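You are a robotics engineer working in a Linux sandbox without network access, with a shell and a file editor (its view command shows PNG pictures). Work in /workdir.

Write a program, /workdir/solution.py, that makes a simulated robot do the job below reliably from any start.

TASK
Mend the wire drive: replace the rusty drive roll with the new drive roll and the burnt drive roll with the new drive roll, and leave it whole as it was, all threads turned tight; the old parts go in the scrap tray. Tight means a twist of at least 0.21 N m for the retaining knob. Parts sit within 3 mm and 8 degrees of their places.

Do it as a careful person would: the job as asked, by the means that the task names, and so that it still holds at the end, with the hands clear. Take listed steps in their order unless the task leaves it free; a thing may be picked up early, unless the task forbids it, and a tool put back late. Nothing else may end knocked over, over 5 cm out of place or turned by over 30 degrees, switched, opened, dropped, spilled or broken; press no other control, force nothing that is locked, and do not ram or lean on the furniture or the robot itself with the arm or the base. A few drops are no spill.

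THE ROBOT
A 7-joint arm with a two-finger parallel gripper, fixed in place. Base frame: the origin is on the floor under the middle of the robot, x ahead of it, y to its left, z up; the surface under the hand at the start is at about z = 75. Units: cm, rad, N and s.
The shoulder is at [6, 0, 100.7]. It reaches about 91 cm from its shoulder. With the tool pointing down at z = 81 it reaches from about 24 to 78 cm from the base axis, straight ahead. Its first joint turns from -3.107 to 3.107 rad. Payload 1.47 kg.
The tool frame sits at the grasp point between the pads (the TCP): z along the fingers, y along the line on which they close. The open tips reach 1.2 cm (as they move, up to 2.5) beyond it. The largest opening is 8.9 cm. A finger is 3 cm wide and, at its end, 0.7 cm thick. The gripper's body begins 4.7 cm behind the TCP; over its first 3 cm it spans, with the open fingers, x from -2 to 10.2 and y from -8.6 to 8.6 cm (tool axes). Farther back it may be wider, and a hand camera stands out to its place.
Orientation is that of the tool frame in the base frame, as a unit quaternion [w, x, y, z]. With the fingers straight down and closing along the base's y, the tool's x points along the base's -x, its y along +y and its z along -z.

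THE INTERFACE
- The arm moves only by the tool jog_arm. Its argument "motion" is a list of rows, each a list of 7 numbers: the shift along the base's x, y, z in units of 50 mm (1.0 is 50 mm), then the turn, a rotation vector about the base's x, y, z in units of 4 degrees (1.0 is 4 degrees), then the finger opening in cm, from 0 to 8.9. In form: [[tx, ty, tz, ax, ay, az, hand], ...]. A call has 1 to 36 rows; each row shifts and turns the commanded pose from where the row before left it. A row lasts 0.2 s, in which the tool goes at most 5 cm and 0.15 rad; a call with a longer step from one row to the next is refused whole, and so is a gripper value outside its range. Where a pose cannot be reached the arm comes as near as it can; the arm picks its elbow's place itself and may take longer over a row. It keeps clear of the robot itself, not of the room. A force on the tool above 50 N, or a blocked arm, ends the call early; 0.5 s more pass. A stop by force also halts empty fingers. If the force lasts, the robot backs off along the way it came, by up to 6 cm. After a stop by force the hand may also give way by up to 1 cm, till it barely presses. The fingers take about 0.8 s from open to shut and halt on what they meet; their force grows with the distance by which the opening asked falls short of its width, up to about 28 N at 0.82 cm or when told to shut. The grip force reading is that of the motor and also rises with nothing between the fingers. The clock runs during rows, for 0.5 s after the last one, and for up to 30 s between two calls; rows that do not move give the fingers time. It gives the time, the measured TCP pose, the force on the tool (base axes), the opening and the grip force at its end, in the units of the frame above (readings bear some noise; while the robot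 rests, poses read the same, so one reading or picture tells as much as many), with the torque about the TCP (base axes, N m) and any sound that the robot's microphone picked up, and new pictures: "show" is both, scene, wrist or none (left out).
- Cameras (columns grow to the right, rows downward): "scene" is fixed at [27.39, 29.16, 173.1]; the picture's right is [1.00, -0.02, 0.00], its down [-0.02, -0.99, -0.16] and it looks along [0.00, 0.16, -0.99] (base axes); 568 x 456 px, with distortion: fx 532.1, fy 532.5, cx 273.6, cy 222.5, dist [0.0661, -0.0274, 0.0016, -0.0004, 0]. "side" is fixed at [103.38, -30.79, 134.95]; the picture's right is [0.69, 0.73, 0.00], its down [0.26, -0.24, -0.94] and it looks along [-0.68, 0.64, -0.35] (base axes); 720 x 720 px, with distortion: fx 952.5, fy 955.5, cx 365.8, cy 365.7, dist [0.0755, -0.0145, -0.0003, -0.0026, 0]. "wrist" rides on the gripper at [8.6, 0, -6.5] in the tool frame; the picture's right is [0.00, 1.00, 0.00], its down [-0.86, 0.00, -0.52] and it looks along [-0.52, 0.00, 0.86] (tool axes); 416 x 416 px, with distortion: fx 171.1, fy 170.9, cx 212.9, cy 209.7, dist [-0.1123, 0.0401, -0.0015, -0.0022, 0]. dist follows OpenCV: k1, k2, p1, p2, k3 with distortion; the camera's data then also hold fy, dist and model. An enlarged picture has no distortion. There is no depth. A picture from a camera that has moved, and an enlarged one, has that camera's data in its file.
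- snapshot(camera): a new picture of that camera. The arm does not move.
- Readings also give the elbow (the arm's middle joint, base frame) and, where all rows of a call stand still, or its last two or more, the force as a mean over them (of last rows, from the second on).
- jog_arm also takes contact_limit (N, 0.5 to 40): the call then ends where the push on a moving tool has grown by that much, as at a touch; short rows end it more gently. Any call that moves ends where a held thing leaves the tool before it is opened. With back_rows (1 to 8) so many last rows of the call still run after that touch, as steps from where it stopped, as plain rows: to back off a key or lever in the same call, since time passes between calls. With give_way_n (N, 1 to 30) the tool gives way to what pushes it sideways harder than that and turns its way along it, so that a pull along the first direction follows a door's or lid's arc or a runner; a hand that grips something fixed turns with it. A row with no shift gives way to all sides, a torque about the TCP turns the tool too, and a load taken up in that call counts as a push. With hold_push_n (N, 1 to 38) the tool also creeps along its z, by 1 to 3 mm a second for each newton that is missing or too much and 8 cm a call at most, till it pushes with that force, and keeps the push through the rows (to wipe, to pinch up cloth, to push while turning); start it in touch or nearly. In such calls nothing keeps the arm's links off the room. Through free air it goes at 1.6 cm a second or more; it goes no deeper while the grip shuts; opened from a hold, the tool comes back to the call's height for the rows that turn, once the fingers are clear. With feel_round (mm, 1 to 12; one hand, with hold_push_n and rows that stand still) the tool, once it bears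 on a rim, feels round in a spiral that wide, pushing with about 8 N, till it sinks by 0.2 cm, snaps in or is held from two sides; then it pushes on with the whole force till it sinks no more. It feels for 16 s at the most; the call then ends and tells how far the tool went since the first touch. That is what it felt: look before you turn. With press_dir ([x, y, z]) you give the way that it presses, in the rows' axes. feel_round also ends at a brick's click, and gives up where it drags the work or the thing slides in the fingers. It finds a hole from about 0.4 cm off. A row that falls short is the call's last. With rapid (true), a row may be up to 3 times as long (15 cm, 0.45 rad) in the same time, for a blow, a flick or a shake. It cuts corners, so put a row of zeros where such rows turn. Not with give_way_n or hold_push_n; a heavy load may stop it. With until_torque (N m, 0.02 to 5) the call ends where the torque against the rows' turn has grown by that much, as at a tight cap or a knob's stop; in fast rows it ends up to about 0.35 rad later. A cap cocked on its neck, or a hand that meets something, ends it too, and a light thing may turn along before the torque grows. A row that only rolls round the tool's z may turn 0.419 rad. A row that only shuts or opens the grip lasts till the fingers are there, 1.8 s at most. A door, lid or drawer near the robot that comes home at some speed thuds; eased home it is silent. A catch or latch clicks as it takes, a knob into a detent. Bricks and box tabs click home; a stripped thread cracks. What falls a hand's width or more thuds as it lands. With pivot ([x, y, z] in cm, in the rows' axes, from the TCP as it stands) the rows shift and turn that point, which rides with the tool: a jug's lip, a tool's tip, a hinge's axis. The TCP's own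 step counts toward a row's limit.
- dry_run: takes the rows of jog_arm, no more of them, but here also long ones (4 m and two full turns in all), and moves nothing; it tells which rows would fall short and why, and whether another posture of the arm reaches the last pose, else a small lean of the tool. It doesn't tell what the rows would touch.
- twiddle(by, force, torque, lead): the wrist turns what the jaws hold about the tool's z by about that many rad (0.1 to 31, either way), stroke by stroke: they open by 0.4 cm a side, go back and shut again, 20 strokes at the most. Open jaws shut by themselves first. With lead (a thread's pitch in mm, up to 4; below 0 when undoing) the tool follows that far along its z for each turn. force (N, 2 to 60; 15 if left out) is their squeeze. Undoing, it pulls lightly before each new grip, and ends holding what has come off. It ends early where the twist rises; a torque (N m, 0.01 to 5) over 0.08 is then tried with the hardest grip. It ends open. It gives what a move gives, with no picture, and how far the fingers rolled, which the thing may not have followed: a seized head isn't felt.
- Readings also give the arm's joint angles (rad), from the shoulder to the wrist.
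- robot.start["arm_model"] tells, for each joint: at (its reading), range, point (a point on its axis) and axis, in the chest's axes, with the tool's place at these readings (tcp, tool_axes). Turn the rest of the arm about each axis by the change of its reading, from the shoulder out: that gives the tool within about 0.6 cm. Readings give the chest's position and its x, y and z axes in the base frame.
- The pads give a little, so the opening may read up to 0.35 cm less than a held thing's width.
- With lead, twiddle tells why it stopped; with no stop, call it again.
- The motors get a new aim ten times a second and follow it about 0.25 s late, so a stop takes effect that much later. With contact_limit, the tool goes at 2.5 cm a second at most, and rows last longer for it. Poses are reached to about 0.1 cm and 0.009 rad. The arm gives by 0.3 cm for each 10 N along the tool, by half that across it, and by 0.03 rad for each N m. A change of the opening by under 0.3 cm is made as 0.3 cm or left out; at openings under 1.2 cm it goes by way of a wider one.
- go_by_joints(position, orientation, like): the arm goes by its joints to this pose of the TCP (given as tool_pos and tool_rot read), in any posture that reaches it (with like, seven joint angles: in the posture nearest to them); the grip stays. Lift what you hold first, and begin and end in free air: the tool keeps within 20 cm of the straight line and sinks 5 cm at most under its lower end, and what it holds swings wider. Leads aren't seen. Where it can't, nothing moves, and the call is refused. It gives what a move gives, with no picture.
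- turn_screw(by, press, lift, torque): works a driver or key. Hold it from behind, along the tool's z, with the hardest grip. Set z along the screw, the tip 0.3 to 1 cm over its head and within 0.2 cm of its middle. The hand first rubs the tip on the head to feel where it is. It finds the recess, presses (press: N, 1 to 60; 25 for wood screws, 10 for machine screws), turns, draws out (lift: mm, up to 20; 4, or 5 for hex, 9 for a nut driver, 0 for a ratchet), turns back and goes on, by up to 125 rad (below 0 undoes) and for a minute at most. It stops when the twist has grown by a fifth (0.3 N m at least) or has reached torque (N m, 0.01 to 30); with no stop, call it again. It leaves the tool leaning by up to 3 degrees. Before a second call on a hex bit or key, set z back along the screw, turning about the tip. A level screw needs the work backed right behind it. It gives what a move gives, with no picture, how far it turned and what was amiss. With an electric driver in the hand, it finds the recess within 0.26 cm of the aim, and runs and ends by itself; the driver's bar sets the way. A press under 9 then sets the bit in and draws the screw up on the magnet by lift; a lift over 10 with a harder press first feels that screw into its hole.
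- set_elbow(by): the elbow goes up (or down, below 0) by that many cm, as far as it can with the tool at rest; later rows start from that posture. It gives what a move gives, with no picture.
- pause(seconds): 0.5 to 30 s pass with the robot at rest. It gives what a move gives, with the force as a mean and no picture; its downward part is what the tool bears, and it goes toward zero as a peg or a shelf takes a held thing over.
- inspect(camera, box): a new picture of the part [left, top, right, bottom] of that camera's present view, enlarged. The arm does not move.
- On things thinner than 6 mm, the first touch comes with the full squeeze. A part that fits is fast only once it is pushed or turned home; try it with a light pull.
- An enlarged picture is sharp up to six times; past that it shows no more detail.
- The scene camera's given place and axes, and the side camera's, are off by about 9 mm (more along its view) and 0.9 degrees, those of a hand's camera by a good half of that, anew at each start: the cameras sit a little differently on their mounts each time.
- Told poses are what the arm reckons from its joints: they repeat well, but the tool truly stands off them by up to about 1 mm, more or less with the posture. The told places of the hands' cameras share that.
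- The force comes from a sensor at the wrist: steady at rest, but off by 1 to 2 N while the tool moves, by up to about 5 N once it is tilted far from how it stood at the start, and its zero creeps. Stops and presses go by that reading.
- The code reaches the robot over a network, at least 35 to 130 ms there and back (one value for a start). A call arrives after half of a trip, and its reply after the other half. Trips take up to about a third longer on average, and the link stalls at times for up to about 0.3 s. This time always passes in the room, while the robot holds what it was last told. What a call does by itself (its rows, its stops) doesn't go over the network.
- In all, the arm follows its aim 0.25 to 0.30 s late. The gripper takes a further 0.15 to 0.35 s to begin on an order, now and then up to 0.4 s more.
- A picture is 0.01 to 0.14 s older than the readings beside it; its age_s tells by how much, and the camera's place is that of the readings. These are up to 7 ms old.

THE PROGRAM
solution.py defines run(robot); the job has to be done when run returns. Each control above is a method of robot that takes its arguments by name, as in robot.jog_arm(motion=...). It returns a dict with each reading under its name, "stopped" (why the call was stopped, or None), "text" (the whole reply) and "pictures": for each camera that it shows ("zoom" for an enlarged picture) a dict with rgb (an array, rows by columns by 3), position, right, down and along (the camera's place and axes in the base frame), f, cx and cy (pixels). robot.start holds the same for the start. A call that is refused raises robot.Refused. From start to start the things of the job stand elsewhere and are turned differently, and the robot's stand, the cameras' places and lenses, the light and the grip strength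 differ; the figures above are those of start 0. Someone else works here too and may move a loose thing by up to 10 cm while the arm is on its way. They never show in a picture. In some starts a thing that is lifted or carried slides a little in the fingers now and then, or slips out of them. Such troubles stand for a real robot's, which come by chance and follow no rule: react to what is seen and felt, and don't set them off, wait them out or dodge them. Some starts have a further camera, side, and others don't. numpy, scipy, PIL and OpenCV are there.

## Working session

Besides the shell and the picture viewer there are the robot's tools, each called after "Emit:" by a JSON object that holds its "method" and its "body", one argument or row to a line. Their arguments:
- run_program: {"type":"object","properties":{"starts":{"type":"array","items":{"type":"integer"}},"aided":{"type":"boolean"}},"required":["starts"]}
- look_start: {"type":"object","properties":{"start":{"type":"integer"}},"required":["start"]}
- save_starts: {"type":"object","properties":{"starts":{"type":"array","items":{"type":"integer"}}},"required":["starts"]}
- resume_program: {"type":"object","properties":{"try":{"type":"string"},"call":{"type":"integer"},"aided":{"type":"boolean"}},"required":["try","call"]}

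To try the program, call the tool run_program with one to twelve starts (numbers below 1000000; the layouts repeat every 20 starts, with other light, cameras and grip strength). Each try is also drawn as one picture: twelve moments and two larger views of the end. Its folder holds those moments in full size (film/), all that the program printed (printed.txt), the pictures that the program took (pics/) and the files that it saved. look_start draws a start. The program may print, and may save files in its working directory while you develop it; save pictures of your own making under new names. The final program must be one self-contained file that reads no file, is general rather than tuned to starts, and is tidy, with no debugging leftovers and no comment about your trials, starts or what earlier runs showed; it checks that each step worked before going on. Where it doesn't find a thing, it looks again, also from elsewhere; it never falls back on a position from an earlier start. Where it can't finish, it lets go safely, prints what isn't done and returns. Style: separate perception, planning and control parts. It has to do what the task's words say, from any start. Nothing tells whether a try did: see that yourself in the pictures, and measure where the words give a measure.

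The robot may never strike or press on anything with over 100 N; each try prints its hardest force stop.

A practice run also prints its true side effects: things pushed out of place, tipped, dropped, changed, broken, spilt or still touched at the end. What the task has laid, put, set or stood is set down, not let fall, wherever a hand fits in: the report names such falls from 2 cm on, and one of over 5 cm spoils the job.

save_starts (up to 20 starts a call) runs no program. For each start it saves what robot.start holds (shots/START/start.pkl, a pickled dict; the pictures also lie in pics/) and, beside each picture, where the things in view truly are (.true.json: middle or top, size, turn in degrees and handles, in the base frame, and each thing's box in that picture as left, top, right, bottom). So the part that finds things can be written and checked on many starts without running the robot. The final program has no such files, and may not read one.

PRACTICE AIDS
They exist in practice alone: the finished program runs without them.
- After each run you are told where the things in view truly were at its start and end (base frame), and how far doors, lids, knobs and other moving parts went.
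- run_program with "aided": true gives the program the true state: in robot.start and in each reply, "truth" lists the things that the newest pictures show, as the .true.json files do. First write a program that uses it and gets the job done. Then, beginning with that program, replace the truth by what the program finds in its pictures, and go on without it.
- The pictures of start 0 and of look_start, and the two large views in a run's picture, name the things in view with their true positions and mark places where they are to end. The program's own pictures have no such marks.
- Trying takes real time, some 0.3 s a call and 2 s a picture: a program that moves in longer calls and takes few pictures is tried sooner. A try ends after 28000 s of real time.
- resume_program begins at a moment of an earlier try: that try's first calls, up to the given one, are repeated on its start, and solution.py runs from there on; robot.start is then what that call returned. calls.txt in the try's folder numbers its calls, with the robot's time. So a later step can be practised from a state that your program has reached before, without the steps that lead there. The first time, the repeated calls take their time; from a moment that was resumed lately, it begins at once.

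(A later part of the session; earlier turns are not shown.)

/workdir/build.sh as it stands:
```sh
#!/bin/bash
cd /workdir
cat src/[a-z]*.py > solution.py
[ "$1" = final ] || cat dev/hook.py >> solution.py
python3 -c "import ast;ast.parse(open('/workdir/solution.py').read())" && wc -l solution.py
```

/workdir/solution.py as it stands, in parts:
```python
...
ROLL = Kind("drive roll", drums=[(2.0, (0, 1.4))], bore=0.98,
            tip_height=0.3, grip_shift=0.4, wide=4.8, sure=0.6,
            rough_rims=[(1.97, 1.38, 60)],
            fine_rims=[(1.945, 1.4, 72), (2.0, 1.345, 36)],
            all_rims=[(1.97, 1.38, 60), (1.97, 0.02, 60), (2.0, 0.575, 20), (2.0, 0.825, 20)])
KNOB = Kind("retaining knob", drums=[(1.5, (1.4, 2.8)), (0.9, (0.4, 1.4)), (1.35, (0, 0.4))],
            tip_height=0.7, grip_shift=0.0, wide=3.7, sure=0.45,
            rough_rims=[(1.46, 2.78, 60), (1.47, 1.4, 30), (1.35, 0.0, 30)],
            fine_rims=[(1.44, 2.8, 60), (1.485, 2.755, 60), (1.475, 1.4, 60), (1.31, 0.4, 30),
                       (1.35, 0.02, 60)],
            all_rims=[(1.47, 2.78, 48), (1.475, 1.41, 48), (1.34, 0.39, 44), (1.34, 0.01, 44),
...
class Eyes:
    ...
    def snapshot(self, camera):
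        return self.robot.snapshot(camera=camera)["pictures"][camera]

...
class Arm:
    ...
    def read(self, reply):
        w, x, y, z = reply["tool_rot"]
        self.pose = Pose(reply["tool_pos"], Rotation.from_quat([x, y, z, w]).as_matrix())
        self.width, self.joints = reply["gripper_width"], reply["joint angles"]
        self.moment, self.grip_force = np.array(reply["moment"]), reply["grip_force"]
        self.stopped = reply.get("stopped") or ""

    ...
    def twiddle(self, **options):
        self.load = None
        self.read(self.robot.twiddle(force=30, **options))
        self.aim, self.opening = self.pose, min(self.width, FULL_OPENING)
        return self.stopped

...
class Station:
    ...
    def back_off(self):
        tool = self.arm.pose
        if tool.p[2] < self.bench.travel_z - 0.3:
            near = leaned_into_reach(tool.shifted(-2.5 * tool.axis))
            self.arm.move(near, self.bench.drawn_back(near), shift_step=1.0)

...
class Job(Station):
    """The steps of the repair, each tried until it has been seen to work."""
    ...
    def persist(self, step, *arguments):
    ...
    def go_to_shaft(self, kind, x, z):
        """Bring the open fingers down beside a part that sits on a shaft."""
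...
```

Emit:
{"method": "run_program", "body": {
  "starts": [147,140,142,144,145,146,149,151,152,153,157,158]
}}

```text
start 147: the program ran to its end; ended at 1220 s after 316 calls; force stops 0; side effects: none; picture: runs/040_start147/film.png
truly, at the start (base frame, cm): new drive roll middle [14.5, 37.0, 75.3], turned -66.0 degrees; new drive roll middle [17.5, 54.9, 75.7], turned 91.0 degrees; retaining knob middle [27.3, 47.3, 83.6], turned 0.0 degrees; retaining knob middle [35.7, 47.3, 83.6], turned 0.0 degrees; rusty drive roll middle [27.3, 47.3, 81.5], turned 0.0 degrees; burnt drive roll middle [35.7, 47.3, 81.5], turned 0.0 degrees; scrap tray top [49.1, 51.0, 75.4], turned 0.0 degrees; wire drive middle [31.5, 51.5, 79.8], turned 0.0 degrees; bracket top middle [64.2, 39.5, 76.3], turned 90.0 degrees; scrap tray middle [49.1, 51.0, 76.2], turned 0.0 degrees
truly, at the end (base frame, cm): new drive roll middle [35.7, 47.3, 81.5], turned -60.0 degrees; new drive roll middle [27.3, 47.3, 81.5], turned 0.0 degrees; retaining knob middle [27.3, 47.3, 83.6], turned -11.0 degrees; retaining knob middle [35.7, 47.3, 83.6], turned 32.0 degrees; rusty drive roll middle [48.9, 54.0, 76.1], turned -70.0 degrees; burnt drive roll middle [49.0, 48.2, 76.1], turned -60.0 degrees; scrap tray top [49.1, 51.0, 75.4], turned 0.0 degrees; wire drive middle [31.5, 51.5, 79.8], turned 0.0 degrees; scrap tray middle [49.1, 51.0, 76.2], turned 0.0 degrees; red float middle [8.3, 48.5, 75.9], turned 0.0 degrees; red valve knob middle [5.2, 43.0, 75.9], turned 0.0 degrees; tube cover middle [7.5, 59.0, 80.1], turned 0.0 degrees; hose tail middle [4.3, 53.0, 77.5], turned 0.0 degrees; wire drive leaflet middle [33.5, 74.2, 87.3], turned 0.0 degrees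; bracket top middle [64.2, 39.5, 76.3], turned 90.0 degrees; bracket web middle [64.2, 54.0, 78.1], turned 90.0 degrees

start 140: the program ran to its end; ended at 1280 s after 351 calls; force stops 0; side effects: none; picture: runs/040_start140/film.png
truly, at the start (base frame, cm): new drive roll middle [11.8, 41.4, 74.7], turned 65.0 degrees; new drive roll middle [11.7, 60.4, 75.7], turned 58.0 degrees; retaining knob middle [22.3, 52.3, 83.6], turned 0.0 degrees; retaining knob middle [30.7, 52.3, 83.6], turned 0.0 degrees; rusty drive roll middle [22.3, 52.3, 81.5], turned 0.0 degrees; burnt drive roll middle [30.7, 52.3, 81.5], turned 0.0 degrees; scrap tray top [44.1, 56.0, 75.4], turned 0.0 degrees; red valve knob middle [0.2, 48.0, 75.9], turned 0.0 degrees; tube cover middle [2.5, 64.0, 80.1], turned 0.0 degrees; red float middle [3.3, 53.5, 75.9], turned 0.0 degrees; hose tail middle [-0.7, 58.0, 77.5], turned 0.0 degrees; wire drive middle [26.5, 56.5, 79.8], turned 0.0 degrees; flow tube middle [-4.0, 64.8, 79.2], turned 0.0 degrees; flow meter block middle [-15.0, 53.0, 78.3], turned 0.0 degrees
truly, at the end (base frame, cm): new drive roll middle [30.7, 52.3, 81.5], turned 60.0 degrees; new drive roll middle [22.3, 52.3, 81.5], turned 120.0 degrees; retaining knob middle [22.3, 52.3, 83.6], turned 12.0 degrees; retaining knob middle [30.7, 52.3, 83.6], turned 25.0 degrees; rusty drive roll middle [44.2, 58.9, 76.1], turned 70.0 degrees; burnt drive roll middle [44.0, 53.3, 76.1], turned -60.0 degrees; scrap tray top [44.1, 56.0, 75.4], turned 0.0 degrees; wire drive middle [26.5, 56.5, 79.8], turned 0.0 degrees; scrap tray middle [44.1, 56.0, 76.2], turned 0.0 degrees; red float middle [3.3, 53.5, 75.9], turned 0.0 degrees; red valve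 knob middle [0.2, 48.0, 75.9], turned 0.0 degrees; tube cover middle [2.5, 64.0, 80.1], turned 0.0 degrees; hose tail middle [-0.7, 58.0, 77.5], turned 0.0 degrees; wire drive leaflet middle [28.5, 79.2, 87.3], turned 0.0 degrees; bracket top middle [59.2, 44.5, 76.3], turned 90.0 degrees; bracket web middle [59.2, 59.0, 78.1], turned 90.0 degrees
the new drive roll slipped out of the fingers; trying again

start 142: the program ran to its end; ended at 1227 s after 314 calls; force stops 0; side effects: none; picture: runs/040_start142/film.png
truly, at the start (base frame, cm): new drive roll middle [2.0, 50.5, 75.7], turned -132.0 degrees; new drive roll middle [6.7, 64.8, 75.7], turned -130.0 degrees; retaining knob middle [17.3, 57.3, 83.6], turned 0.0 degrees; retaining knob middle [25.7, 57.3, 83.6], turned 0.0 degrees; rusty drive roll middle [17.3, 57.3, 81.5], turned 0.0 degrees; burnt drive roll middle [25.7, 57.3, 81.5], turned 0.0 degrees; scrap tray top [39.1, 61.0, 75.4], turned 0.0 degrees; wire drive middle [21.5, 61.5, 79.8], turned 0.0 degrees; red valve knob middle [-4.8, 53.0, 75.9], turned 0.0 degrees; red float middle [-1.7, 58.5, 75.9], turned 0.0 degrees; tube cover middle [-2.5, 69.0, 80.1], turned 0.0 degrees; hose tail middle [-5.7, 63.0, 77.5], turned 0.0 degrees; scrap tray middle [39.1, 61.0, 76.2], turned 0.0 degrees
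truly, at the end (base frame, cm): new drive roll middle [17.3, 57.3, 81.5], turned 120.0 degrees; new drive roll middle [25.7, 57.3, 81.5], turned -60.0 degrees; retaining knob middle [17.3, 57.3, 83.6], turned 34.0 degrees; retaining knob middle [25.7, 57.3, 83.6], turned 17.0 degrees; rusty drive roll middle [39.1, 64.0, 76.1], turned 70.0 degrees; burnt drive roll middle [38.9, 58.4, 76.1], turned -60.0 degrees; scrap tray top [39.1, 61.0, 75.4], turned 0.0 degrees; wire drive middle [21.5, 61.5, 79.8], turned 0.0 degrees; scrap tray middle [39.1, 61.0, 76.2], turned 0.0 degrees; red float middle [-1.7, 58.5, 75.9], turned 0.0 degrees; red valve knob middle [-4.8, 53.0, 75.9], turned 0.0 degrees; tube cover middle [-2.5, 69.0, 80.1], turned 0.0 degrees; hose tail middle [-5.7, 63.0, 77.5], turned 0.0 degrees; wire drive leaflet middle [23.5, 84.2, 87.3], turned 0.0 degrees; bracket top middle [54.2, 49.5, 76.3], turned 90.0 degrees; bracket web middle [54.2, 64.0, 78.1], turned 90.0 degrees

start 144: the program ran to its end; ended at 1235 s after 316 calls; force stops 0; side effects: none; picture: runs/040_start144/film.png
truly, at the start (base frame, cm): new drive roll middle [11.1, 46.9, 75.7], turned 15.0 degrees; new drive roll middle [14.4, 55.5, 75.7], turned -88.0 degrees; retaining knob middle [27.3, 52.3, 83.6], turned 0.0 degrees; retaining knob middle [35.7, 52.3, 83.6], turned 0.0 degrees; rusty drive roll middle [27.3, 52.3, 81.5], turned 0.0 degrees; burnt drive roll middle [35.7, 52.3, 81.5], turned 0.0 degrees; scrap tray top [49.1, 56.0, 75.4], turned 0.0 degrees; wire drive middle [31.5, 56.5, 79.8], turned 0.0 degrees
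truly, at the end (base frame, cm): new drive roll middle [27.3, 52.3, 81.5], turned 120.0 degrees; new drive roll middle [35.7, 52.3, 81.5], turned -180.0 degrees; retaining knob middle [27.3, 52.3, 83.6], turned -10.0 degrees; retaining knob middle [35.7, 52.3, 83.6], turned 15.0 degrees; rusty drive roll middle [48.8, 59.1, 76.1], turned -70.0 degrees; burnt drive roll middle [49.0, 53.1, 76.1], turned -60.0 degrees; scrap tray top [49.1, 56.0, 75.4], turned 0.0 degrees; wire drive middle [31.5, 56.5, 79.8], turned 0.0 degrees; scrap tray middle [49.1, 56.0, 76.2], turned 0.0 degrees; red float middle [8.3, 53.5, 75.9], turned 0.0 degrees; red valve knob middle [5.2, 48.0, 75.9], turned 0.0 degrees; tube cover middle [7.5, 64.0, 80.1], turned 0.0 degrees; hose tail middle [4.3, 58.0, 77.5], turned 0.0 degrees; wire drive leaflet middle [33.5, 79.2, 87.3], turned 0.0 degrees; bracket top middle [64.2, 44.5, 76.3], turned 90.0 degrees; bracket web middle [64.2, 59.0, 78.1], turned 90.0 degrees

start 145: the program ran to its end; ended at 1240 s after 314 calls; force stops 0; side effects: none; picture: runs/040_start145/film.png
truly, at the start (base frame, cm): new drive roll middle [16.0, 49.9, 75.7], turned 120.0 degrees; new drive roll middle [11.2, 62.8, 75.7], turned -21.0 degrees; retaining knob middle [27.3, 57.3, 83.6], turned 0.0 degrees; retaining knob middle [35.7, 57.3, 83.6], turned 0.0 degrees; rusty drive roll middle [27.3, 57.3, 81.5], turned 0.0 degrees; burnt drive roll middle [35.7, 57.3, 81.5], turned 0.0 degrees; scrap tray top [49.1, 61.0, 75.4], turned 0.0 degrees; flow meter block middle [-10.0, 58.0, 78.3], turned 0.0 degrees; red valve knob middle [5.2, 53.0, 75.9], turned 0.0 degrees; hose tail middle [4.3, 63.0, 77.5], turned 0.0 degrees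; pressure gauge middle [-10.0, 69.5, 77.5], turned 0.0 degrees; red float middle [8.3, 58.5, 75.9], turned 0.0 degrees; flow tube middle [1.0, 69.8, 79.2], turned 0.0 degrees; tube cover middle [7.5, 69.0, 80.1], turned 0.0 degrees; sintered filter middle [-16.2, 67.0, 75.9], turned 0.0 degrees; flow tube middle [-21.0, 69.8, 79.2], turned 0.0 degrees
truly, at the end (base frame, cm): new drive roll middle [35.8, 57.3, 81.5], turned 180.0 degrees; new drive roll middle [27.3, 57.3, 81.5], turned -120.0 degrees; retaining knob middle [27.3, 57.3, 83.6], turned 31.0 degrees; retaining knob middle [35.7, 57.3, 83.6], turned -9.0 degrees; rusty drive roll middle [48.8, 64.0, 76.1], turned -80.0 degrees; burnt drive roll middle [48.9, 58.2, 76.1], turned -60.0 degrees; scrap tray top [49.1, 61.0, 75.4], turned 0.0 degrees; wire drive middle [31.5, 61.5, 79.8], turned 0.0 degrees; scrap tray middle [49.1, 61.0, 76.2], turned 0.0 degrees; red float middle [8.3, 58.5, 75.9], turned 0.0 degrees; red valve knob middle [5.2, 53.0, 75.9], turned 0.0 degrees; tube cover middle [7.5, 69.0, 80.1], turned 0.0 degrees; hose tail middle [4.3, 63.0, 77.5], turned 0.0 degrees; wire drive leaflet middle [33.5, 84.2, 87.3], turned 0.0 degrees; bracket top middle [64.2, 49.5, 76.3], turned 90.0 degrees; bracket web middle [64.2, 64.0, 78.1], turned 90.0 degrees

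start 146: the program ran to its end; ended at 1289 s after 341 calls; force stops 0; side effects: none; picture: runs/040_start146/film.png
truly, at the start (base frame, cm): new drive roll middle [28.1, 29.1, 75.7], turned -46.0 degrees; new drive roll middle [32.0, 35.6, 75.5], turned 38.0 degrees; retaining knob middle [38.6, 21.2, 83.6], turned -45.0 degrees; retaining knob middle [44.5, 15.3, 83.6], turned -45.0 degrees; rusty drive roll middle [38.6, 21.2, 81.5], turned -45.0 degrees; burnt drive roll middle [44.5, 15.3, 81.5], turned -45.0 degrees; scrap tray top [56.6, 8.4, 75.4], turned -45.0 degrees; tube cover middle [32.9, 43.5, 80.1], turned -45.0 degrees; hose tail middle [26.4, 41.5, 77.5], turned -45.0 degrees; flow tube middle [28.9, 48.6, 79.2], turned -45.0 degrees; flow meter block middle [12.7, 48.1, 78.3], turned -45.0 degrees; red float middle [26.0, 35.5, 75.9], turned -45.0 degrees; red valve knob middle [19.9, 33.8, 75.9], turned -45.0 degrees; pressure gauge middle [20.9, 56.2, 77.5], turned -45.0 degrees; flow meter leaflet middle [31.2, 66.6, 87.3], turned -45.0 degrees; sintered filter middle [14.7, 58.8, 75.9], turned -45.0 degrees
truly, at the end (base frame, cm): new drive roll middle [38.5, 21.2, 81.5], turned 75.0 degrees; new drive roll middle [44.6, 15.3, 81.5], turned -45.0 degrees; retaining knob middle [38.6, 21.2, 83.6], turned -77.0 degrees; retaining knob middle [44.5, 15.3, 83.6], turned -16.0 degrees; rusty drive roll middle [58.9, 10.6, 76.1], turned -110.0 degrees; burnt drive roll middle [54.9, 6.4, 76.1], turned -110.0 degrees; scrap tray top [56.6, 8.4, 75.4], turned -45.0 degrees; wire drive middle [44.5, 21.2, 79.8], turned -45.0 degrees; scrap tray middle [56.6, 8.4, 76.2], turned -45.0 degrees; red float middle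 [26.0, 35.5, 75.9], turned -45.0 degrees; red valve knob middle [19.9, 33.8, 75.9], turned -45.0 degrees; tube cover middle [32.9, 43.5, 80.1], turned -45.0 degrees; hose tail middle [26.4, 41.5, 77.5], turned -45.0 degrees; wire drive leaflet middle [62.0, 35.8, 87.3], turned -45.0 degrees; bracket top middle [59.2, -10.4, 76.3], turned 45.0 degrees; bracket web middle [69.4, -0.1, 78.1], turned 45.0 degrees
the new drive roll needs a new grip; trying again

start 149: the program ran to its end; ended at 1330 s after 347 calls; force stops 0; side effects: none; picture: runs/040_start149/film.png
truly, at the start (base frame, cm): new drive roll middle [15.7, 45.1, 75.7], turned 5.0 degrees; new drive roll middle [14.4, 55.9, 75.7], turned 90.0 degrees; retaining knob middle [27.3, 52.3, 83.6], turned 0.0 degrees; retaining knob middle [35.7, 52.3, 83.6], turned 0.0 degrees; rusty drive roll middle [27.3, 52.3, 81.5], turned 0.0 degrees; burnt drive roll middle [35.7, 52.3, 81.5], turned 0.0 degrees; scrap tray top [49.1, 56.0, 75.4], turned 0.0 degrees; flow meter block middle [-10.0, 53.0, 78.3], turned 0.0 degrees; pressure gauge middle [-10.0, 64.5, 77.5], turned 0.0 degrees; hose tail middle [4.3, 58.0, 77.5], turned 0.0 degrees; red valve knob middle [5.2, 48.0, 75.9], turned 0.0 degrees; flow tube middle [1.0, 64.8, 79.2], turned 0.0 degrees; sintered filter middle [-16.2, 62.0, 75.9], turned 0.0 degrees; flow tube middle [-21.0, 64.8, 79.2], turned 0.0 degrees; tube cover middle [7.5, 64.0, 80.1], turned 0.0 degrees; red float middle [8.3, 53.5, 75.9], turned 0.0 degrees
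truly, at the end (base frame, cm): new drive roll middle [35.8, 52.3, 81.5], turned 120.0 degrees; new drive roll middle [27.3, 52.3, 81.5], turned 0.0 degrees; retaining knob middle [27.3, 52.3, 83.6], turned 33.0 degrees; retaining knob middle [35.7, 52.3, 83.6], turned -14.0 degrees; rusty drive roll middle [48.9, 59.0, 76.1], turned -70.0 degrees; burnt drive roll middle [48.8, 53.2, 76.1], turned -60.0 degrees; scrap tray top [49.1, 56.0, 75.4], turned 0.0 degrees; wire drive middle [31.5, 56.5, 79.8], turned 0.0 degrees; scrap tray middle [49.1, 56.0, 76.2], turned 0.0 degrees; red float middle [8.3, 53.5, 75.9], turned 0.0 degrees; red valve knob middle [5.2, 48.0, 75.9], turned 0.0 degrees; tube cover middle [7.5, 64.0, 80.1], turned 0.0 degrees; hose tail middle [4.3, 58.0, 77.5], turned 0.0 degrees; wire drive leaflet middle [33.5, 79.2, 87.3], turned 0.0 degrees; bracket top middle [64.2, 44.5, 76.3], turned 90.0 degrees; bracket web middle [64.2, 59.0, 78.1], turned 90.0 degrees
the new drive roll needs a new grip; trying again

start 151: the program ran to its end; ended at 1218 s after 311 calls; force stops 0; side effects: none; picture: runs/040_start151/film.png
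truly, at the start (base frame, cm): new drive roll middle [4.3, 63.1, 75.7], turned 58.0 degrees; new drive roll middle [12.5, 60.7, 75.7], turned 10.0 degrees; retaining knob middle [22.3, 57.3, 83.6], turned 0.0 degrees; retaining knob middle [30.7, 57.3, 83.6], turned 0.0 degrees; rusty drive roll middle [22.3, 57.3, 81.5], turned 0.0 degrees; burnt drive roll middle [30.7, 57.3, 81.5], turned 0.0 degrees; scrap tray top [44.1, 61.0, 75.4], turned 0.0 degrees; bracket top middle [59.2, 49.5, 76.3], turned 90.0 degrees
truly, at the end (base frame, cm): new drive roll middle [30.7, 57.3, 81.5], turned 180.0 degrees; new drive roll middle [22.3, 57.3, 81.5], turned -120.0 degrees; retaining knob middle [22.3, 57.3, 83.6], turned 27.0 degrees; retaining knob middle [30.7, 57.3, 83.6], turned 27.0 degrees; rusty drive roll middle [43.9, 64.0, 76.1], turned -80.0 degrees; burnt drive roll middle [44.0, 58.5, 76.1], turned -60.0 degrees; scrap tray top [44.1, 61.0, 75.4], turned 0.0 degrees; wire drive middle [26.5, 61.5, 79.8], turned 0.0 degrees; scrap tray middle [44.1, 61.0, 76.2], turned 0.0 degrees; red float middle [3.3, 58.5, 75.9], turned 0.0 degrees; red valve knob middle [0.2, 53.0, 75.9], turned 0.0 degrees; tube cover middle [2.5, 69.0, 80.1], turned 0.0 degrees; hose tail middle [-0.7, 63.0, 77.5], turned 0.0 degrees; wire drive leaflet middle [28.5, 84.2, 87.3], turned 0.0 degrees; bracket top middle [59.2, 49.5, 76.3], turned 90.0 degrees; bracket web middle [59.2, 64.0, 78.1], turned 90.0 degrees

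start 152: the program ran to its end; ended at 1229 s after 312 calls; force stops 0; side effects: none; picture: runs/040_start152/film.png
truly, at the start (base frame, cm): new drive roll middle [25.7, 31.3, 75.5], turned -52.0 degrees; new drive roll middle [35.9, 37.8, 75.7], turned -119.0 degrees; retaining knob middle [42.1, 24.7, 83.6], turned -45.0 degrees; retaining knob middle [48.1, 18.8, 83.6], turned -45.0 degrees; rusty drive roll middle [42.1, 24.7, 81.5], turned -45.0 degrees; burnt drive roll middle [48.1, 18.8, 81.5], turned -45.0 degrees; scrap tray top [60.2, 11.9, 75.4], turned -45.0 degrees; wire drive middle [48.1, 24.7, 79.8], turned -45.0 degrees; scrap tray middle [60.2, 11.9, 76.2], turned -45.0 degrees; bracket top middle [62.7, -6.9, 76.3], turned 45.0 degrees; bracket web middle [73.0, 3.4, 78.1], turned 45.0 degrees; wire drive leaflet middle [65.5, 39.1, 87.3], turned -46.0 degrees; bracket foot middle [71.9, -10.4, 76.3], turned 45.0 degrees; red float middle [29.6, 39.0, 75.9], turned -45.0 degrees
truly, at the end (base frame, cm): new drive roll middle [42.2, 24.7, 81.5], turned -165.0 degrees; new drive roll middle [48.1, 18.8, 81.5], turned 135.0 degrees; retaining knob middle [42.1, 24.7, 83.6], turned 157.0 degrees; retaining knob middle [48.1, 18.8, 83.6], turned 168.0 degrees; rusty drive roll middle [62.5, 13.9, 76.1], turned 20.0 degrees; burnt drive roll middle [58.3, 10.1, 76.1], turned -110.0 degrees; scrap tray top [60.2, 11.9, 75.4], turned -45.0 degrees; wire drive middle [48.1, 24.7, 79.8], turned -45.0 degrees; scrap tray middle [60.2, 11.9, 76.2], turned -45.0 degrees; red float middle [29.6, 39.0, 75.9], turned -45.0 degrees; red valve knob middle [23.5, 37.3, 75.9], turned -45.0 degrees; tube cover middle [36.4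, 47.0, 80.1], turned -45.0 degrees; hose tail middle [29.9, 45.0, 77.5], turned -45.0 degrees; wire drive leaflet middle [65.5, 39.1, 87.3], turned -46.0 degrees; bracket top middle [62.7, -6.9, 76.3], turned 45.0 degrees; bracket web middle [73.0, 3.4, 78.1], turned 45.0 degrees

start 153: the program ran to its end; ended at 1342 s after 364 calls; force stops 0; side effects: none; picture: runs/040_start153/film.png
truly, at the start (base frame, cm): new drive roll middle [5.0, 47.7, 75.4], turned 82.0 degrees; new drive roll middle [11.1, 66.2, 75.7], turned 30.0 degrees; retaining knob middle [22.3, 57.3, 83.6], turned 0.0 degrees; retaining knob middle [30.7, 57.3, 83.6], turned 0.0 degrees; rusty drive roll middle [22.3, 57.3, 81.5], turned 0.0 degrees; burnt drive roll middle [30.7, 57.3, 81.5], turned 0.0 degrees; scrap tray top [44.1, 61.0, 75.4], turned 0.0 degrees; wire drive middle [26.5, 61.5, 79.8], turned 0.0 degrees
truly, at the end (base frame, cm): new drive roll middle [30.7, 57.3, 81.5], turned 60.0 degrees; new drive roll middle [22.3, 57.3, 81.5], turned 0.0 degrees; retaining knob middle [22.3, 57.3, 83.6], turned 32.0 degrees; retaining knob middle [30.7, 57.3, 83.6], turned -14.0 degrees; rusty drive roll middle [43.8, 64.0, 76.1], turned -69.0 degrees; burnt drive roll middle [43.8, 58.2, 76.1], turned -60.0 degrees; scrap tray top [44.1, 61.0, 75.4], turned 0.0 degrees; wire drive middle [26.5, 61.5, 79.8], turned 0.0 degrees; scrap tray middle [44.1, 61.0, 76.2], turned 0.0 degrees; red float middle [3.3, 58.5, 75.9], turned 0.0 degrees; red valve knob middle [0.2, 53.0, 75.9], turned 0.0 degrees; tube cover middle [2.5, 69.0, 80.1], turned 0.0 degrees; hose tail middle [-0.7, 63.0, 77.5], turned 0.0 degrees; wire drive leaflet middle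 [28.5, 84.2, 87.3], turned 0.0 degrees; bracket top middle [59.2, 49.5, 76.3], turned 90.0 degrees; bracket web middle [59.2, 64.0, 78.1], turned 90.0 degrees
the new drive roll needs a new grip; trying again
the new drive roll slipped out of the fingers; trying again

start 157: the program ran to its end; ended at 1237 s after 316 calls; force stops 0; side effects: none; picture: runs/040_start157/film.png
truly, at the start (base frame, cm): new drive roll middle [16.4, 42.9, 75.5], turned 88.0 degrees; new drive roll middle [15.9, 55.6, 75.7], turned -165.0 degrees; retaining knob middle [27.3, 52.3, 83.6], turned 0.0 degrees; retaining knob middle [35.7, 52.3, 83.6], turned 0.0 degrees; rusty drive roll middle [27.3, 52.3, 81.5], turned 0.0 degrees; burnt drive roll middle [35.7, 52.3, 81.5], turned 0.0 degrees; scrap tray top [49.1, 56.0, 75.4], turned 0.0 degrees; wire drive middle [31.5, 56.5, 79.8], turned 0.0 degrees; red float middle [8.3, 53.5, 75.9], turned 0.0 degrees; red valve knob middle [5.2, 48.0, 75.9], turned 0.0 degrees; tube cover middle [7.5, 64.0, 80.1], turned 0.0 degrees; hose tail middle [4.3, 58.0, 77.5], turned 0.0 degrees; flow tube middle [1.0, 64.8, 79.2], turned 0.0 degrees; scrap tray middle [49.1, 56.0, 76.2], turned 0.0 degrees; wire drive leaflet middle [33.5, 79.2, 87.3], turned 0.0 degrees; flow meter block middle [-10.0, 53.0, 78.3], turned 0.0 degrees
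truly, at the end (base frame, cm): new drive roll middle [35.7, 52.3, 81.5], turned 120.0 degrees; new drive roll middle [27.3, 52.3, 81.5], turned 60.0 degrees; retaining knob middle [27.3, 52.3, 83.6], turned 30.0 degrees; retaining knob middle [35.7, 52.3, 83.6], turned 32.0 degrees; rusty drive roll middle [49.1, 59.0, 76.1], turned 60.0 degrees; burnt drive roll middle [48.8, 53.3, 76.1], turned -60.0 degrees; scrap tray top [49.1, 56.0, 75.4], turned 0.0 degrees; wire drive middle [31.5, 56.5, 79.8], turned 0.0 degrees; scrap tray middle [49.1, 56.0, 76.2], turned 0.0 degrees; red float middle [8.3, 53.5, 75.9], turned 0.0 degrees; red valve knob middle [5.2, 48.0, 75.9], turned 0.0 degrees; tube cover middle [7.5, 64.0, 80.1], turned 0.0 degrees; hose tail middle [4.3, 58.0, 77.5], turned 0.0 degrees; wire drive leaflet middle [33.5, 79.2, 87.3], turned 0.0 degrees; bracket top middle [64.2, 44.5, 76.3], turned 90.0 degrees; bracket web middle [64.2, 59.0, 78.1], turned 90.0 degrees

start 158: the program ran to its end; ended at 1212 s after 311 calls; force stops 0; side effects: none; picture: runs/040_start158/film.png
truly, at the start (base frame, cm): new drive roll middle [21.4, 41.8, 75.2], turned -165.0 degrees; new drive roll middle [14.4, 46.2, 75.7], turned -84.0 degrees; retaining knob middle [27.3, 52.3, 83.6], turned 0.0 degrees; retaining knob middle [35.7, 52.3, 83.6], turned 0.0 degrees; rusty drive roll middle [27.3, 52.3, 81.5], turned 0.0 degrees; burnt drive roll middle [35.7, 52.3, 81.5], turned 0.0 degrees; scrap tray top [49.1, 56.0, 75.4], turned 0.0 degrees; wire drive middle [31.5, 56.5, 79.8], turned 0.0 degrees; scrap tray middle [49.1, 56.0, 76.2], turned 0.0 degrees; red float middle [8.3, 53.5, 75.9], turned 0.0 degrees; bracket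 top middle [64.2, 44.5, 76.3], turned 90.0 degrees; red valve knob middle [5.2, 48.0, 75.9], turned 0.0 degrees
truly, at the end (base frame, cm): new drive roll middle [35.7, 52.3, 81.5], turned -180.0 degrees; new drive roll middle [27.3, 52.3, 81.5], turned 0.0 degrees; retaining knob middle [27.3, 52.3, 83.6], turned 29.0 degrees; retaining knob middle [35.7, 52.3, 83.6], turned 32.0 degrees; rusty drive roll middle [48.7, 58.8, 76.1], turned 60.0 degrees; burnt drive roll middle [48.9, 53.4, 76.1], turned -60.0 degrees; scrap tray top [49.1, 56.0, 75.4], turned 0.0 degrees; wire drive middle [31.5, 56.5, 79.8], turned 0.0 degrees; scrap tray middle [49.1, 56.0, 76.2], turned 0.0 degrees; red float middle [8.3, 53.5, 75.9], turned 0.0 degrees; red valve knob middle [5.2, 48.0, 75.9], turned 0.0 degrees; tube cover middle [7.5, 64.0, 80.1], turned 0.0 degrees; hose tail middle [4.3, 58.0, 77.5], turned 0.0 degrees; wire drive leaflet middle [33.5, 79.2, 87.3], turned 0.0 degrees; bracket top middle [64.2, 44.5, 76.3], turned 90.0 degrees; bracket web middle [64.2, 59.0, 78.1], turned 90.0 degrees
```

```bash
cd /workdir && ./build.sh final && cat >> solution.py <<'EOF'


def run(robot):
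    job = Job(robot)
    job.persist(job.survey)
    for x in list(job.bench.mounted):
        job.go_to_shaft(KNOB, x, ROLL.height)
        here = job.arm.pose.p
        def kn():
            s = robot.snapshot(camera='wrist')
            c = [t for t in s['truth'] if 'retaining' in t['name']]
            return min(c, key=lambda t: np.linalg.norm(np.array(t['centre'][:2]) - here[:2]))['yaw']
        y0 = kn()
        r = robot.jog_arm(motion=[[0, 0, 0, 0, 0, 0, 0.0]] * 3)
        g = r['grip_force']
        out = []
        for i in range(12):
            r = robot.jog_arm(motion=[[0, 0, 0, 0, 0, 1.0, 0.0]])
            out.append('%d:%.2f' % ((kn() - y0 + 180) % 360 - 180, -r['moment'][2]))
        print('UNDO', 'grip', g, 'yaw', y0, ' '.join(out))
        robot.jog_arm(motion=[[0, 0, 0, 0, 0, 0, 4.0]] * 3)
        for tq in (0.1, 0.15, 0.21, 0.294, 0.38, 0.38):
            r = robot.twiddle(by=2, torque=tq, force=30)
            print('  twiddle', tq, 'rolled', r['fingers rolled'], r['strokes'], (r['stopped'] or '')[:30], 'yaw', kn())
        job.arm.read(r)
        job.arm.aim, job.arm.opening = job.arm.pose, job.arm.width
        job.back_off()
EOF
```

```text
2053 solution.py
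```

Emit:
{"method": "run_program", "body": {
  "starts": [122,131],
  "aided": true
}}

```text
start 122: the program ran to its end; ended at 263 s after 128 calls; force stops 0; side effects: none; picture: runs/041_start122/film.png
truly, at the start (base frame, cm): new drive roll middle [2.0, 50.5, 75.7], turned -132.0 degrees; new drive roll middle [6.7, 64.8, 75.7], turned -130.0 degrees; retaining knob middle [17.3, 57.3, 83.6], turned 0.0 degrees; retaining knob middle [25.7, 57.3, 83.6], turned 0.0 degrees; rusty drive roll middle [17.3, 57.3, 81.5], turned 0.0 degrees; burnt drive roll middle [25.7, 57.3, 81.5], turned 0.0 degrees; scrap tray top [39.1, 61.0, 75.4], turned 0.0 degrees; bracket top middle [54.2, 49.5, 76.3], turned 90.0 degrees; scrap tray middle [39.1, 61.0, 76.2], turned 0.0 degrees; bracket foot middle [63.2, 53.5, 76.3], turned 90.0 degrees; wire drive middle [21.5, 61.5, 79.8], turned 0.0 degrees; bracket web middle [54.2, 64.0, 78.1], turned 90.0 degrees
truly, at the end (base frame, cm): new drive roll middle [2.0, 50.5, 75.7], turned -132.0 degrees; new drive roll middle [6.7, 64.8, 75.7], turned -130.0 degrees; retaining knob middle [17.3, 57.3, 83.6], turned -21.0 degrees; retaining knob middle [25.7, 57.3, 83.6], turned -21.0 degrees; rusty drive roll middle [17.3, 57.3, 81.5], turned 0.0 degrees; burnt drive roll middle [25.7, 57.3, 81.5], turned 0.0 degrees; scrap tray top [39.1, 61.0, 75.4], turned 0.0 degrees; wire drive middle [21.5, 61.5, 79.8], turned 0.0 degrees; scrap tray middle [39.1, 61.0, 76.2], turned 0.0 degrees; wire drive leaflet middle [23.5, 84.2, 87.3], turned 0.0 degrees; red float middle [-1.7, 58.5, 75.9], turned 0.0 degrees; bracket web middle [54.2, 64.0, 78.1], turned 90.0 degrees; tube cover middle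 [-2.5, 69.0, 80.1], turned 0.0 degrees; bracket top middle [54.2, 49.5, 76.3], turned 90.0 degrees; red valve knob middle [-4.8, 53.0, 75.9], turned 0.0 degrees; hose tail middle [-5.7, 63.0, 77.5], turned 0.0 degrees
UNDO grip 28.3 yaw 0.0 4:0.07 8:0.05 12:0.03 16:0.03 20:0.03 24:0.02 28:0.02 32:0.03 36:0.02 40:0.04 44:0.03 48:0.02
  twiddle 0.1 rolled 0.698 2 the twist at the wrist rose to yaw 1.0
  twiddle 0.15 rolled 0.017 2 the twist at the wrist rose to yaw -6.0
  twiddle 0.21 rolled 0.017 2 the twist at the wrist rose to yaw -10.0
  twiddle 0.294 rolled 0.017 2 the twist at the wrist rose to yaw -13.0
  twiddle 0.38 rolled 0.017 2 the twist at the wrist rose to yaw -15.0
  twiddle 0.38 rolled 0.017 2 the twist at the wrist rose to yaw -21.0
UNDO grip 27.9 yaw 0.0 4:0.07 8:0.05 12:0.03 16:0.03 20:0.03 24:0.02 28:0.02 32:0.03 36:0.02 40:0.03 44:0.03 48:0.03
  twiddle 0.1 rolled 0.698 2 the twist at the wrist rose to yaw 0.0
  twiddle 0.15 rolled 0.017 2 the twist at the wrist rose to yaw -6.0
  twiddle 0.21 rolled 0.017 2 the twist at the wrist rose to yaw -9.0
  twiddle 0.294 rolled 0.017 2 the twist at the wrist rose to yaw -12.0
  twiddle 0.38 rolled 0.0 2 the twist at the wrist rose to yaw -20.0
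  twiddle 0.38 rolled 0.0 2 the twist at the wrist rose to yaw -21.0

start 131: the program ran to its end; ended at 268 s after 128 calls; force stops 0; side effects: none; picture: runs/041_start131/film.png
truly, at the start (base frame, cm): new drive roll middle [4.3, 63.1, 75.7], turned 58.0 degrees; new drive roll middle [12.5, 60.7, 75.7], turned 10.0 degrees; retaining knob middle [22.3, 57.3, 83.6], turned 0.0 degrees; retaining knob middle [30.7, 57.3, 83.6], turned 0.0 degrees; rusty drive roll middle [22.3, 57.3, 81.5], turned 0.0 degrees; burnt drive roll middle [30.7, 57.3, 81.5], turned 0.0 degrees; scrap tray top [44.1, 61.0, 75.4], turned 0.0 degrees
truly, at the end (base frame, cm): new drive roll middle [4.3, 63.1, 75.7], turned 58.0 degrees; new drive roll middle [12.5, 60.7, 75.7], turned 10.0 degrees; retaining knob middle [22.3, 57.3, 83.6], turned -22.0 degrees; retaining knob middle [30.7, 57.3, 83.6], turned -22.0 degrees; rusty drive roll middle [22.3, 57.3, 81.5], turned 0.0 degrees; burnt drive roll middle [30.7, 57.3, 81.5], turned 0.0 degrees; scrap tray top [44.1, 61.0, 75.4], turned 0.0 degrees; wire drive middle [26.5, 61.5, 79.8], turned 0.0 degrees; scrap tray middle [44.1, 61.0, 76.2], turned 0.0 degrees; wire drive leaflet middle [28.5, 84.2, 87.3], turned 0.0 degrees; red float middle [3.3, 58.5, 75.9], turned 0.0 degrees; bracket web middle [59.2, 64.0, 78.1], turned 90.0 degrees; tube cover middle [2.5, 69.0, 80.1], turned 0.0 degrees; bracket top middle [59.2, 49.5, 76.3], turned 90.0 degrees; red valve knob middle [0.2, 53.0, 75.9], turned 0.0 degrees; hose tail middle [-0.7, 63.0, 77.5], turned 0.0 degrees
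UNDO grip 28.0 yaw 0.0 4:0.08 8:0.06 12:0.02 16:0.03 20:0.02 24:-0.00 28:0.01 32:0.02 36:0.03 40:0.02 44:0.02 48:0.02
  twiddle 0.1 rolled 0.716 2 the twist at the wrist rose to yaw 1.0
  twiddle 0.15 rolled 0.035 2 the twist at the wrist rose to yaw -5.0
  twiddle 0.21 rolled 0.017 2 the twist at the wrist rose to yaw -10.0
  twiddle 0.294 rolled 0.017 2 the twist at the wrist rose to yaw -12.0
  twiddle 0.38 rolled 0.017 2 the twist at the wrist rose to yaw -20.0
  twiddle 0.38 rolled 0.017 2 the twist at the wrist rose to yaw -22.0
UNDO grip 27.2 yaw 0.0 4:0.08 8:0.04 12:0.02 16:0.02 20:0.02 24:0.01 28:-0.01 32:-0.01 36:0.02 40:0.01 44:-0.00 48:0.02
  twiddle 0.1 rolled 0.716 2 the twist at the wrist rose to yaw 1.0
  twiddle 0.15 rolled 0.017 2 the twist at the wrist rose to yaw -5.0
  twiddle 0.21 rolled 0.017 2 the twist at the wrist rose to yaw -10.0
  twiddle 0.294 rolled 0.017 2 the twist at the wrist rose to yaw -12.0
  twiddle 0.38 rolled 0.122 2 the twist at the wrist rose to yaw -21.0
  twiddle 0.38 rolled 0.017 2 the twist at the wrist rose to yaw -22.0
```

```bash
cd /workdir && ./build.sh final && cat >> solution.py <<'EOF'


def run(robot):
    job = Job(robot)
    job.persist(job.survey)
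    for x, plan in zip(list(job.bench.mounted), ([(1, 0.294), (1, 0.42), (1, 0.42), (1, 0.42), (1, 0.42), (6, 1.0), (6, 2.0)], [(1, 0.294), (0.5, 0.5), (0.5, 0.5), (0.5, 0.5), (6, 2.0), (12, 5.0)])):
        job.go_to_shaft(KNOB, x, ROLL.height)
        here = job.arm.pose.p
        def kn():
            s = robot.snapshot(camera='wrist')
            c = [t for t in s['truth'] if 'retaining' in t['name']]
            return min(c, key=lambda t: np.linalg.norm(np.array(t['centre'][:2]) - here[:2]))['yaw']
        out = []
        for by, tq in plan:
            r = robot.twiddle(by=by, torque=tq, force=60 if tq > 0.9 else 30)
            out.append('%.2f: %d (%.2f/%d %s)%s' % (tq, kn(), r['fingers rolled'], r['strokes'], 'T' if 'torque' in (r['stopped'] or '') else r['stopped'], ' CRACK' if 'crack' in r['text'] else ''))
        print(' | '.join(out))
        job.arm.read(r)
        job.arm.aim, job.arm.opening = job.arm.pose, job.arm.width
        job.back_off()
EOF
```

```text
2053 solution.py
```

Emit:
{"method": "run_program", "body": {
  "starts": [129,133,146,158],
  "aided": true
}}

```text
start 129: the program ran to its end; ended at 322 s after 76 calls; force stops 0; side effects: none; picture: runs/042_start129/film.png
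truly, at the start (base frame, cm): new drive roll middle [15.7, 45.1, 75.7], turned 5.0 degrees; new drive roll middle [14.4, 55.9, 75.7], turned 90.0 degrees; retaining knob middle [27.3, 52.3, 83.6], turned 0.0 degrees; retaining knob middle [35.7, 52.3, 83.6], turned 0.0 degrees; rusty drive roll middle [27.3, 52.3, 81.5], turned 0.0 degrees; burnt drive roll middle [35.7, 52.3, 81.5], turned 0.0 degrees; scrap tray top [49.1, 56.0, 75.4], turned 0.0 degrees; wire drive middle [31.5, 56.5, 79.8], turned 0.0 degrees; scrap tray middle [49.1, 56.0, 76.2], turned 0.0 degrees; red valve knob middle [5.2, 48.0, 75.9], turned 0.0 degrees; red float middle [8.3, 53.5, 75.9], turned 0.0 degrees
truly, at the end (base frame, cm): new drive roll middle [15.7, 45.1, 75.7], turned 5.0 degrees; new drive roll middle [14.4, 55.9, 75.7], turned 90.0 degrees; retaining knob middle [27.3, 52.3, 83.6], turned -26.0 degrees; retaining knob middle [35.7, 52.3, 83.6], turned -22.0 degrees; rusty drive roll middle [27.3, 52.3, 81.5], turned 0.0 degrees; burnt drive roll middle [35.7, 52.3, 81.5], turned 0.0 degrees; scrap tray top [49.1, 56.0, 75.4], turned 0.0 degrees; wire drive middle [31.5, 56.5, 79.8], turned 0.0 degrees; scrap tray middle [49.1, 56.0, 76.2], turned 0.0 degrees; wire drive leaflet middle [33.5, 79.2, 87.3], turned 0.0 degrees; red float middle [8.3, 53.5, 75.9], turned 0.0 degrees; bracket web middle [64.2, 59.0, 78.1], turned 90.0 degrees; tube cover middle [7.5, 64.0, 80.1], turned 0.0 degrees; bracket top middle [64.2, 44.5, 76.3], turned 90.0 degrees; red valve knob middle [5.2, 48.0, 75.9], turned 0.0 degrees; hose tail middle [4.3, 58.0, 77.5], turned 0.0 degrees
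0.29: -15 (0.16/2 T) | 0.42: -18 (0.10/2 T) | 0.42: -20 (0.02/2 T) | 0.42: -23 (0.99/3 None) | 0.42: -23 (0.00/2 T) | 1.00: -26 (6.00/4 None) | 2.00: -26 (2.09/4 it turns too hard, or the strokes slip, at about 0.88 N m)
0.29: -15 (0.16/2 T) | 0.50: -23 (0.51/1 None) | 0.50: -23 (0.00/2 T) | 0.50: -23 (0.00/2 T) | 2.00: -24 (2.79/4 it turns too hard, or the strokes slip, at about 0.93 N m) | 5.00: -22 (2.62/4 it turns too hard, or the strokes slip, at about 0.90 N m)

start 133: the program ran to its end; ended at 322 s after 76 calls; force stops 0; side effects: none; picture: runs/042_start133/film.png
truly, at the start (base frame, cm): new drive roll middle [5.0, 47.7, 75.4], turned 82.0 degrees; new drive roll middle [11.1, 66.2, 75.7], turned 30.0 degrees; retaining knob middle [22.3, 57.3, 83.6], turned 0.0 degrees; retaining knob middle [30.7, 57.3, 83.6], turned 0.0 degrees; rusty drive roll middle [22.3, 57.3, 81.5], turned 0.0 degrees; burnt drive roll middle [30.7, 57.3, 81.5], turned 0.0 degrees; scrap tray top [44.1, 61.0, 75.4], turned 0.0 degrees; bracket top middle [59.2, 49.5, 76.3], turned 90.0 degrees
truly, at the end (base frame, cm): new drive roll middle [5.0, 47.7, 75.4], turned 82.0 degrees; new drive roll middle [11.1, 66.2, 75.7], turned 30.0 degrees; retaining knob middle [22.3, 57.3, 83.6], turned -24.0 degrees; retaining knob middle [30.7, 57.3, 83.6], turned -25.0 degrees; rusty drive roll middle [22.3, 57.3, 81.5], turned 0.0 degrees; burnt drive roll middle [30.7, 57.3, 81.5], turned 0.0 degrees; scrap tray top [44.1, 61.0, 75.4], turned 0.0 degrees; wire drive middle [26.5, 61.5, 79.8], turned 0.0 degrees; scrap tray middle [44.1, 61.0, 76.2], turned 0.0 degrees; wire drive leaflet middle [28.5, 84.2, 87.3], turned 0.0 degrees; red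 float middle [3.3, 58.5, 75.9], turned 0.0 degrees; bracket web middle [59.2, 64.0, 78.1], turned 90.0 degrees; tube cover middle [2.5, 69.0, 80.1], turned 0.0 degrees; bracket top middle [59.2, 49.5, 76.3], turned 90.0 degrees; red valve knob middle [0.2, 53.0, 75.9], turned 0.0 degrees; hose tail middle [-0.7, 63.0, 77.5], turned 0.0 degrees
0.29: -14 (0.16/2 T) | 0.42: -22 (0.16/2 T) | 0.42: -23 (0.99/1 None) | 0.42: -21 (0.00/2 T) | 0.42: -22 (0.00/2 T) | 1.00: -23 (1.78/4 it turns too hard, or the strokes slip, at about 0.77 N m) | 2.00: -25 (6.00/4 None)
0.29: -17 (0.16/2 T) | 0.50: -23 (0.51/1 None) | 0.50: -23 (0.00/2 T) | 0.50: -23 (0.51/2 None) | 2.00: -25 (5.29/5 it turns too hard, or the strokes slip, at about 0.91 N m) | 5.00: -25 (2.62/4 it turns too hard, or the strokes slip, at about 0.86 N m)

start 146: the program ran to its end; ended at 365 s after 76 calls; force stops 0; side effects: none; picture: runs/042_start146/film.png
truly, at the start (base frame, cm): new drive roll middle [28.1, 29.1, 75.7], turned -46.0 degrees; new drive roll middle [32.0, 35.6, 75.5], turned 38.0 degrees; retaining knob middle [38.6, 21.2, 83.6], turned -45.0 degrees; retaining knob middle [44.5, 15.3, 83.6], turned -45.0 degrees; rusty drive roll middle [38.6, 21.2, 81.5], turned -45.0 degrees; burnt drive roll middle [44.5, 15.3, 81.5], turned -45.0 degrees; scrap tray top [56.6, 8.4, 75.4], turned -45.0 degrees; tube cover middle [32.9, 43.5, 80.1], turned -45.0 degrees; hose tail middle [26.4, 41.5, 77.5], turned -45.0 degrees; flow tube middle [28.9, 48.6, 79.2], turned -45.0 degrees; flow meter block middle [12.7, 48.1, 78.3], turned -45.0 degrees; red float middle [26.0, 35.5, 75.9], turned -45.0 degrees; red valve knob middle [19.9, 33.8, 75.9], turned -45.0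 degrees; pressure gauge middle [20.9, 56.2, 77.5], turned -45.0 degrees; flow meter leaflet middle [31.2, 66.6, 87.3], turned -45.0 degrees; sintered filter middle [14.7, 58.8, 75.9], turned -45.0 degrees
truly, at the end (base frame, cm): new drive roll middle [28.1, 29.1, 75.7], turned -46.0 degrees; new drive roll middle [32.0, 35.6, 75.5], turned 38.0 degrees; retaining knob middle [38.6, 21.2, 83.6], turned -71.0 degrees; retaining knob middle [44.5, 15.3, 83.6], turned -70.0 degrees; rusty drive roll middle [38.6, 21.2, 81.5], turned -45.0 degrees; burnt drive roll middle [44.5, 15.3, 81.5], turned -45.0 degrees; scrap tray top [56.6, 8.4, 75.4], turned -45.0 degrees; wire drive middle [44.5, 21.2, 79.8], turned -45.0 degrees; scrap tray middle [56.6, 8.4, 76.2], turned -45.0 degrees; wire drive leaflet middle [62.0, 35.8, 87.3], turned -45.0 degrees; red float middle [26.0, 35.5, 75.9], turned -45.0 degrees; bracket web middle [69.4, -0.1, 78.1], turned 45.0 degrees; tube cover middle [32.9, 43.5, 80.1], turned -45.0 degrees; bracket top middle [59.2, -10.4, 76.3], turned 45.0 degrees; red valve knob middle [19.9, 33.8, 75.9], turned -45.0 degrees; hose tail middle [26.4, 41.5, 77.5], turned -45.0 degrees
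0.29: -60 (0.16/2 T) | 0.42: -58 (0.02/2 T) | 0.42: -68 (0.51/2 T) | 0.42: -68 (0.00/2 T) | 0.42: -68 (0.00/2 T) | 1.00: -69 (6.00/4 None) | 2.00: -71 (5.29/5 it turns too hard, or the strokes slip, at about 0.87 N m)
0.29: -59 (0.16/2 T) | 0.50: -67 (0.51/1 None) | 0.50: -67 (0.00/2 T) | 0.50: -62 (0.02/2 T) | 2.00: -67 (2.27/4 it turns too hard, or the strokes slip, at about 0.88 N m) | 5.00: -70 (10.04/8 None)

start 158: the program ran to its end; ended at 328 s after 76 calls; force stops 0; side effects: none; picture: runs/042_start158/film.png
truly, at the start (base frame, cm): new drive roll middle [21.4, 41.8, 75.2], turned -165.0 degrees; new drive roll middle [14.4, 46.2, 75.7], turned -84.0 degrees; retaining knob middle [27.3, 52.3, 83.6], turned 0.0 degrees; retaining knob middle [35.7, 52.3, 83.6], turned 0.0 degrees; rusty drive roll middle [27.3, 52.3, 81.5], turned 0.0 degrees; burnt drive roll middle [35.7, 52.3, 81.5], turned 0.0 degrees; scrap tray top [49.1, 56.0, 75.4], turned 0.0 degrees; wire drive middle [31.5, 56.5, 79.8], turned 0.0 degrees; scrap tray middle [49.1, 56.0, 76.2], turned 0.0 degrees; red float middle [8.3, 53.5, 75.9], turned 0.0 degrees; bracket top middle [64.2, 44.5, 76.3], turned 90.0 degrees; red valve knob middle [5.2, 48.0, 75.9], turned 0.0 degrees
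truly, at the end (base frame, cm): new drive roll middle [21.4, 41.8, 75.2], turned -165.0 degrees; new drive roll middle [14.4, 46.2, 75.7], turned -84.0 degrees; retaining knob middle [27.3, 52.3, 83.6], turned -26.0 degrees; retaining knob middle [35.7, 52.3, 83.6], turned -23.0 degrees; rusty drive roll middle [27.3, 52.3, 81.5], turned 0.0 degrees; burnt drive roll middle [35.7, 52.3, 81.5], turned 0.0 degrees; scrap tray top [49.1, 56.0, 75.4], turned 0.0 degrees; wire drive middle [31.5, 56.5, 79.8], turned 0.0 degrees; scrap tray middle [49.1, 56.0, 76.2], turned 0.0 degrees; wire drive leaflet middle [33.5, 79.2, 87.3], turned 0.0 degrees; red float middle [8.3, 53.5, 75.9], turned 0.0 degrees; bracket web middle [64.2, 59.0, 78.1], turned 90.0 degrees; tube cover middle [7.5, 64.0, 80.1], turned 0.0 degrees; bracket top middle [64.2, 44.5, 76.3], turned 90.0 degrees; red valve knob middle [5.2, 48.0, 75.9], turned 0.0 degrees; hose tail middle [4.3, 58.0, 77.5], turned 0.0 degrees
0.29: -16 (0.02/2 T) | 0.42: -14 (0.02/2 T) | 0.42: -21 (0.10/2 T) | 0.42: -23 (0.31/2 T) | 0.42: -23 (0.00/2 T) | 1.00: -25 (6.00/4 None) | 2.00: -27 (6.00/4 None)
0.29: -16 (0.26/2 T) | 0.50: -23 (0.51/2 None) | 0.50: -23 (0.00/2 T) | 0.50: -23 (0.51/1 None) | 2.00: -23 (5.29/5 it turns too hard, or the strokes slip, at about 0.75 N m) | 5.00: -23 (2.63/4 it turns too hard, or the strokes slip, at about 0.94 N m)
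```

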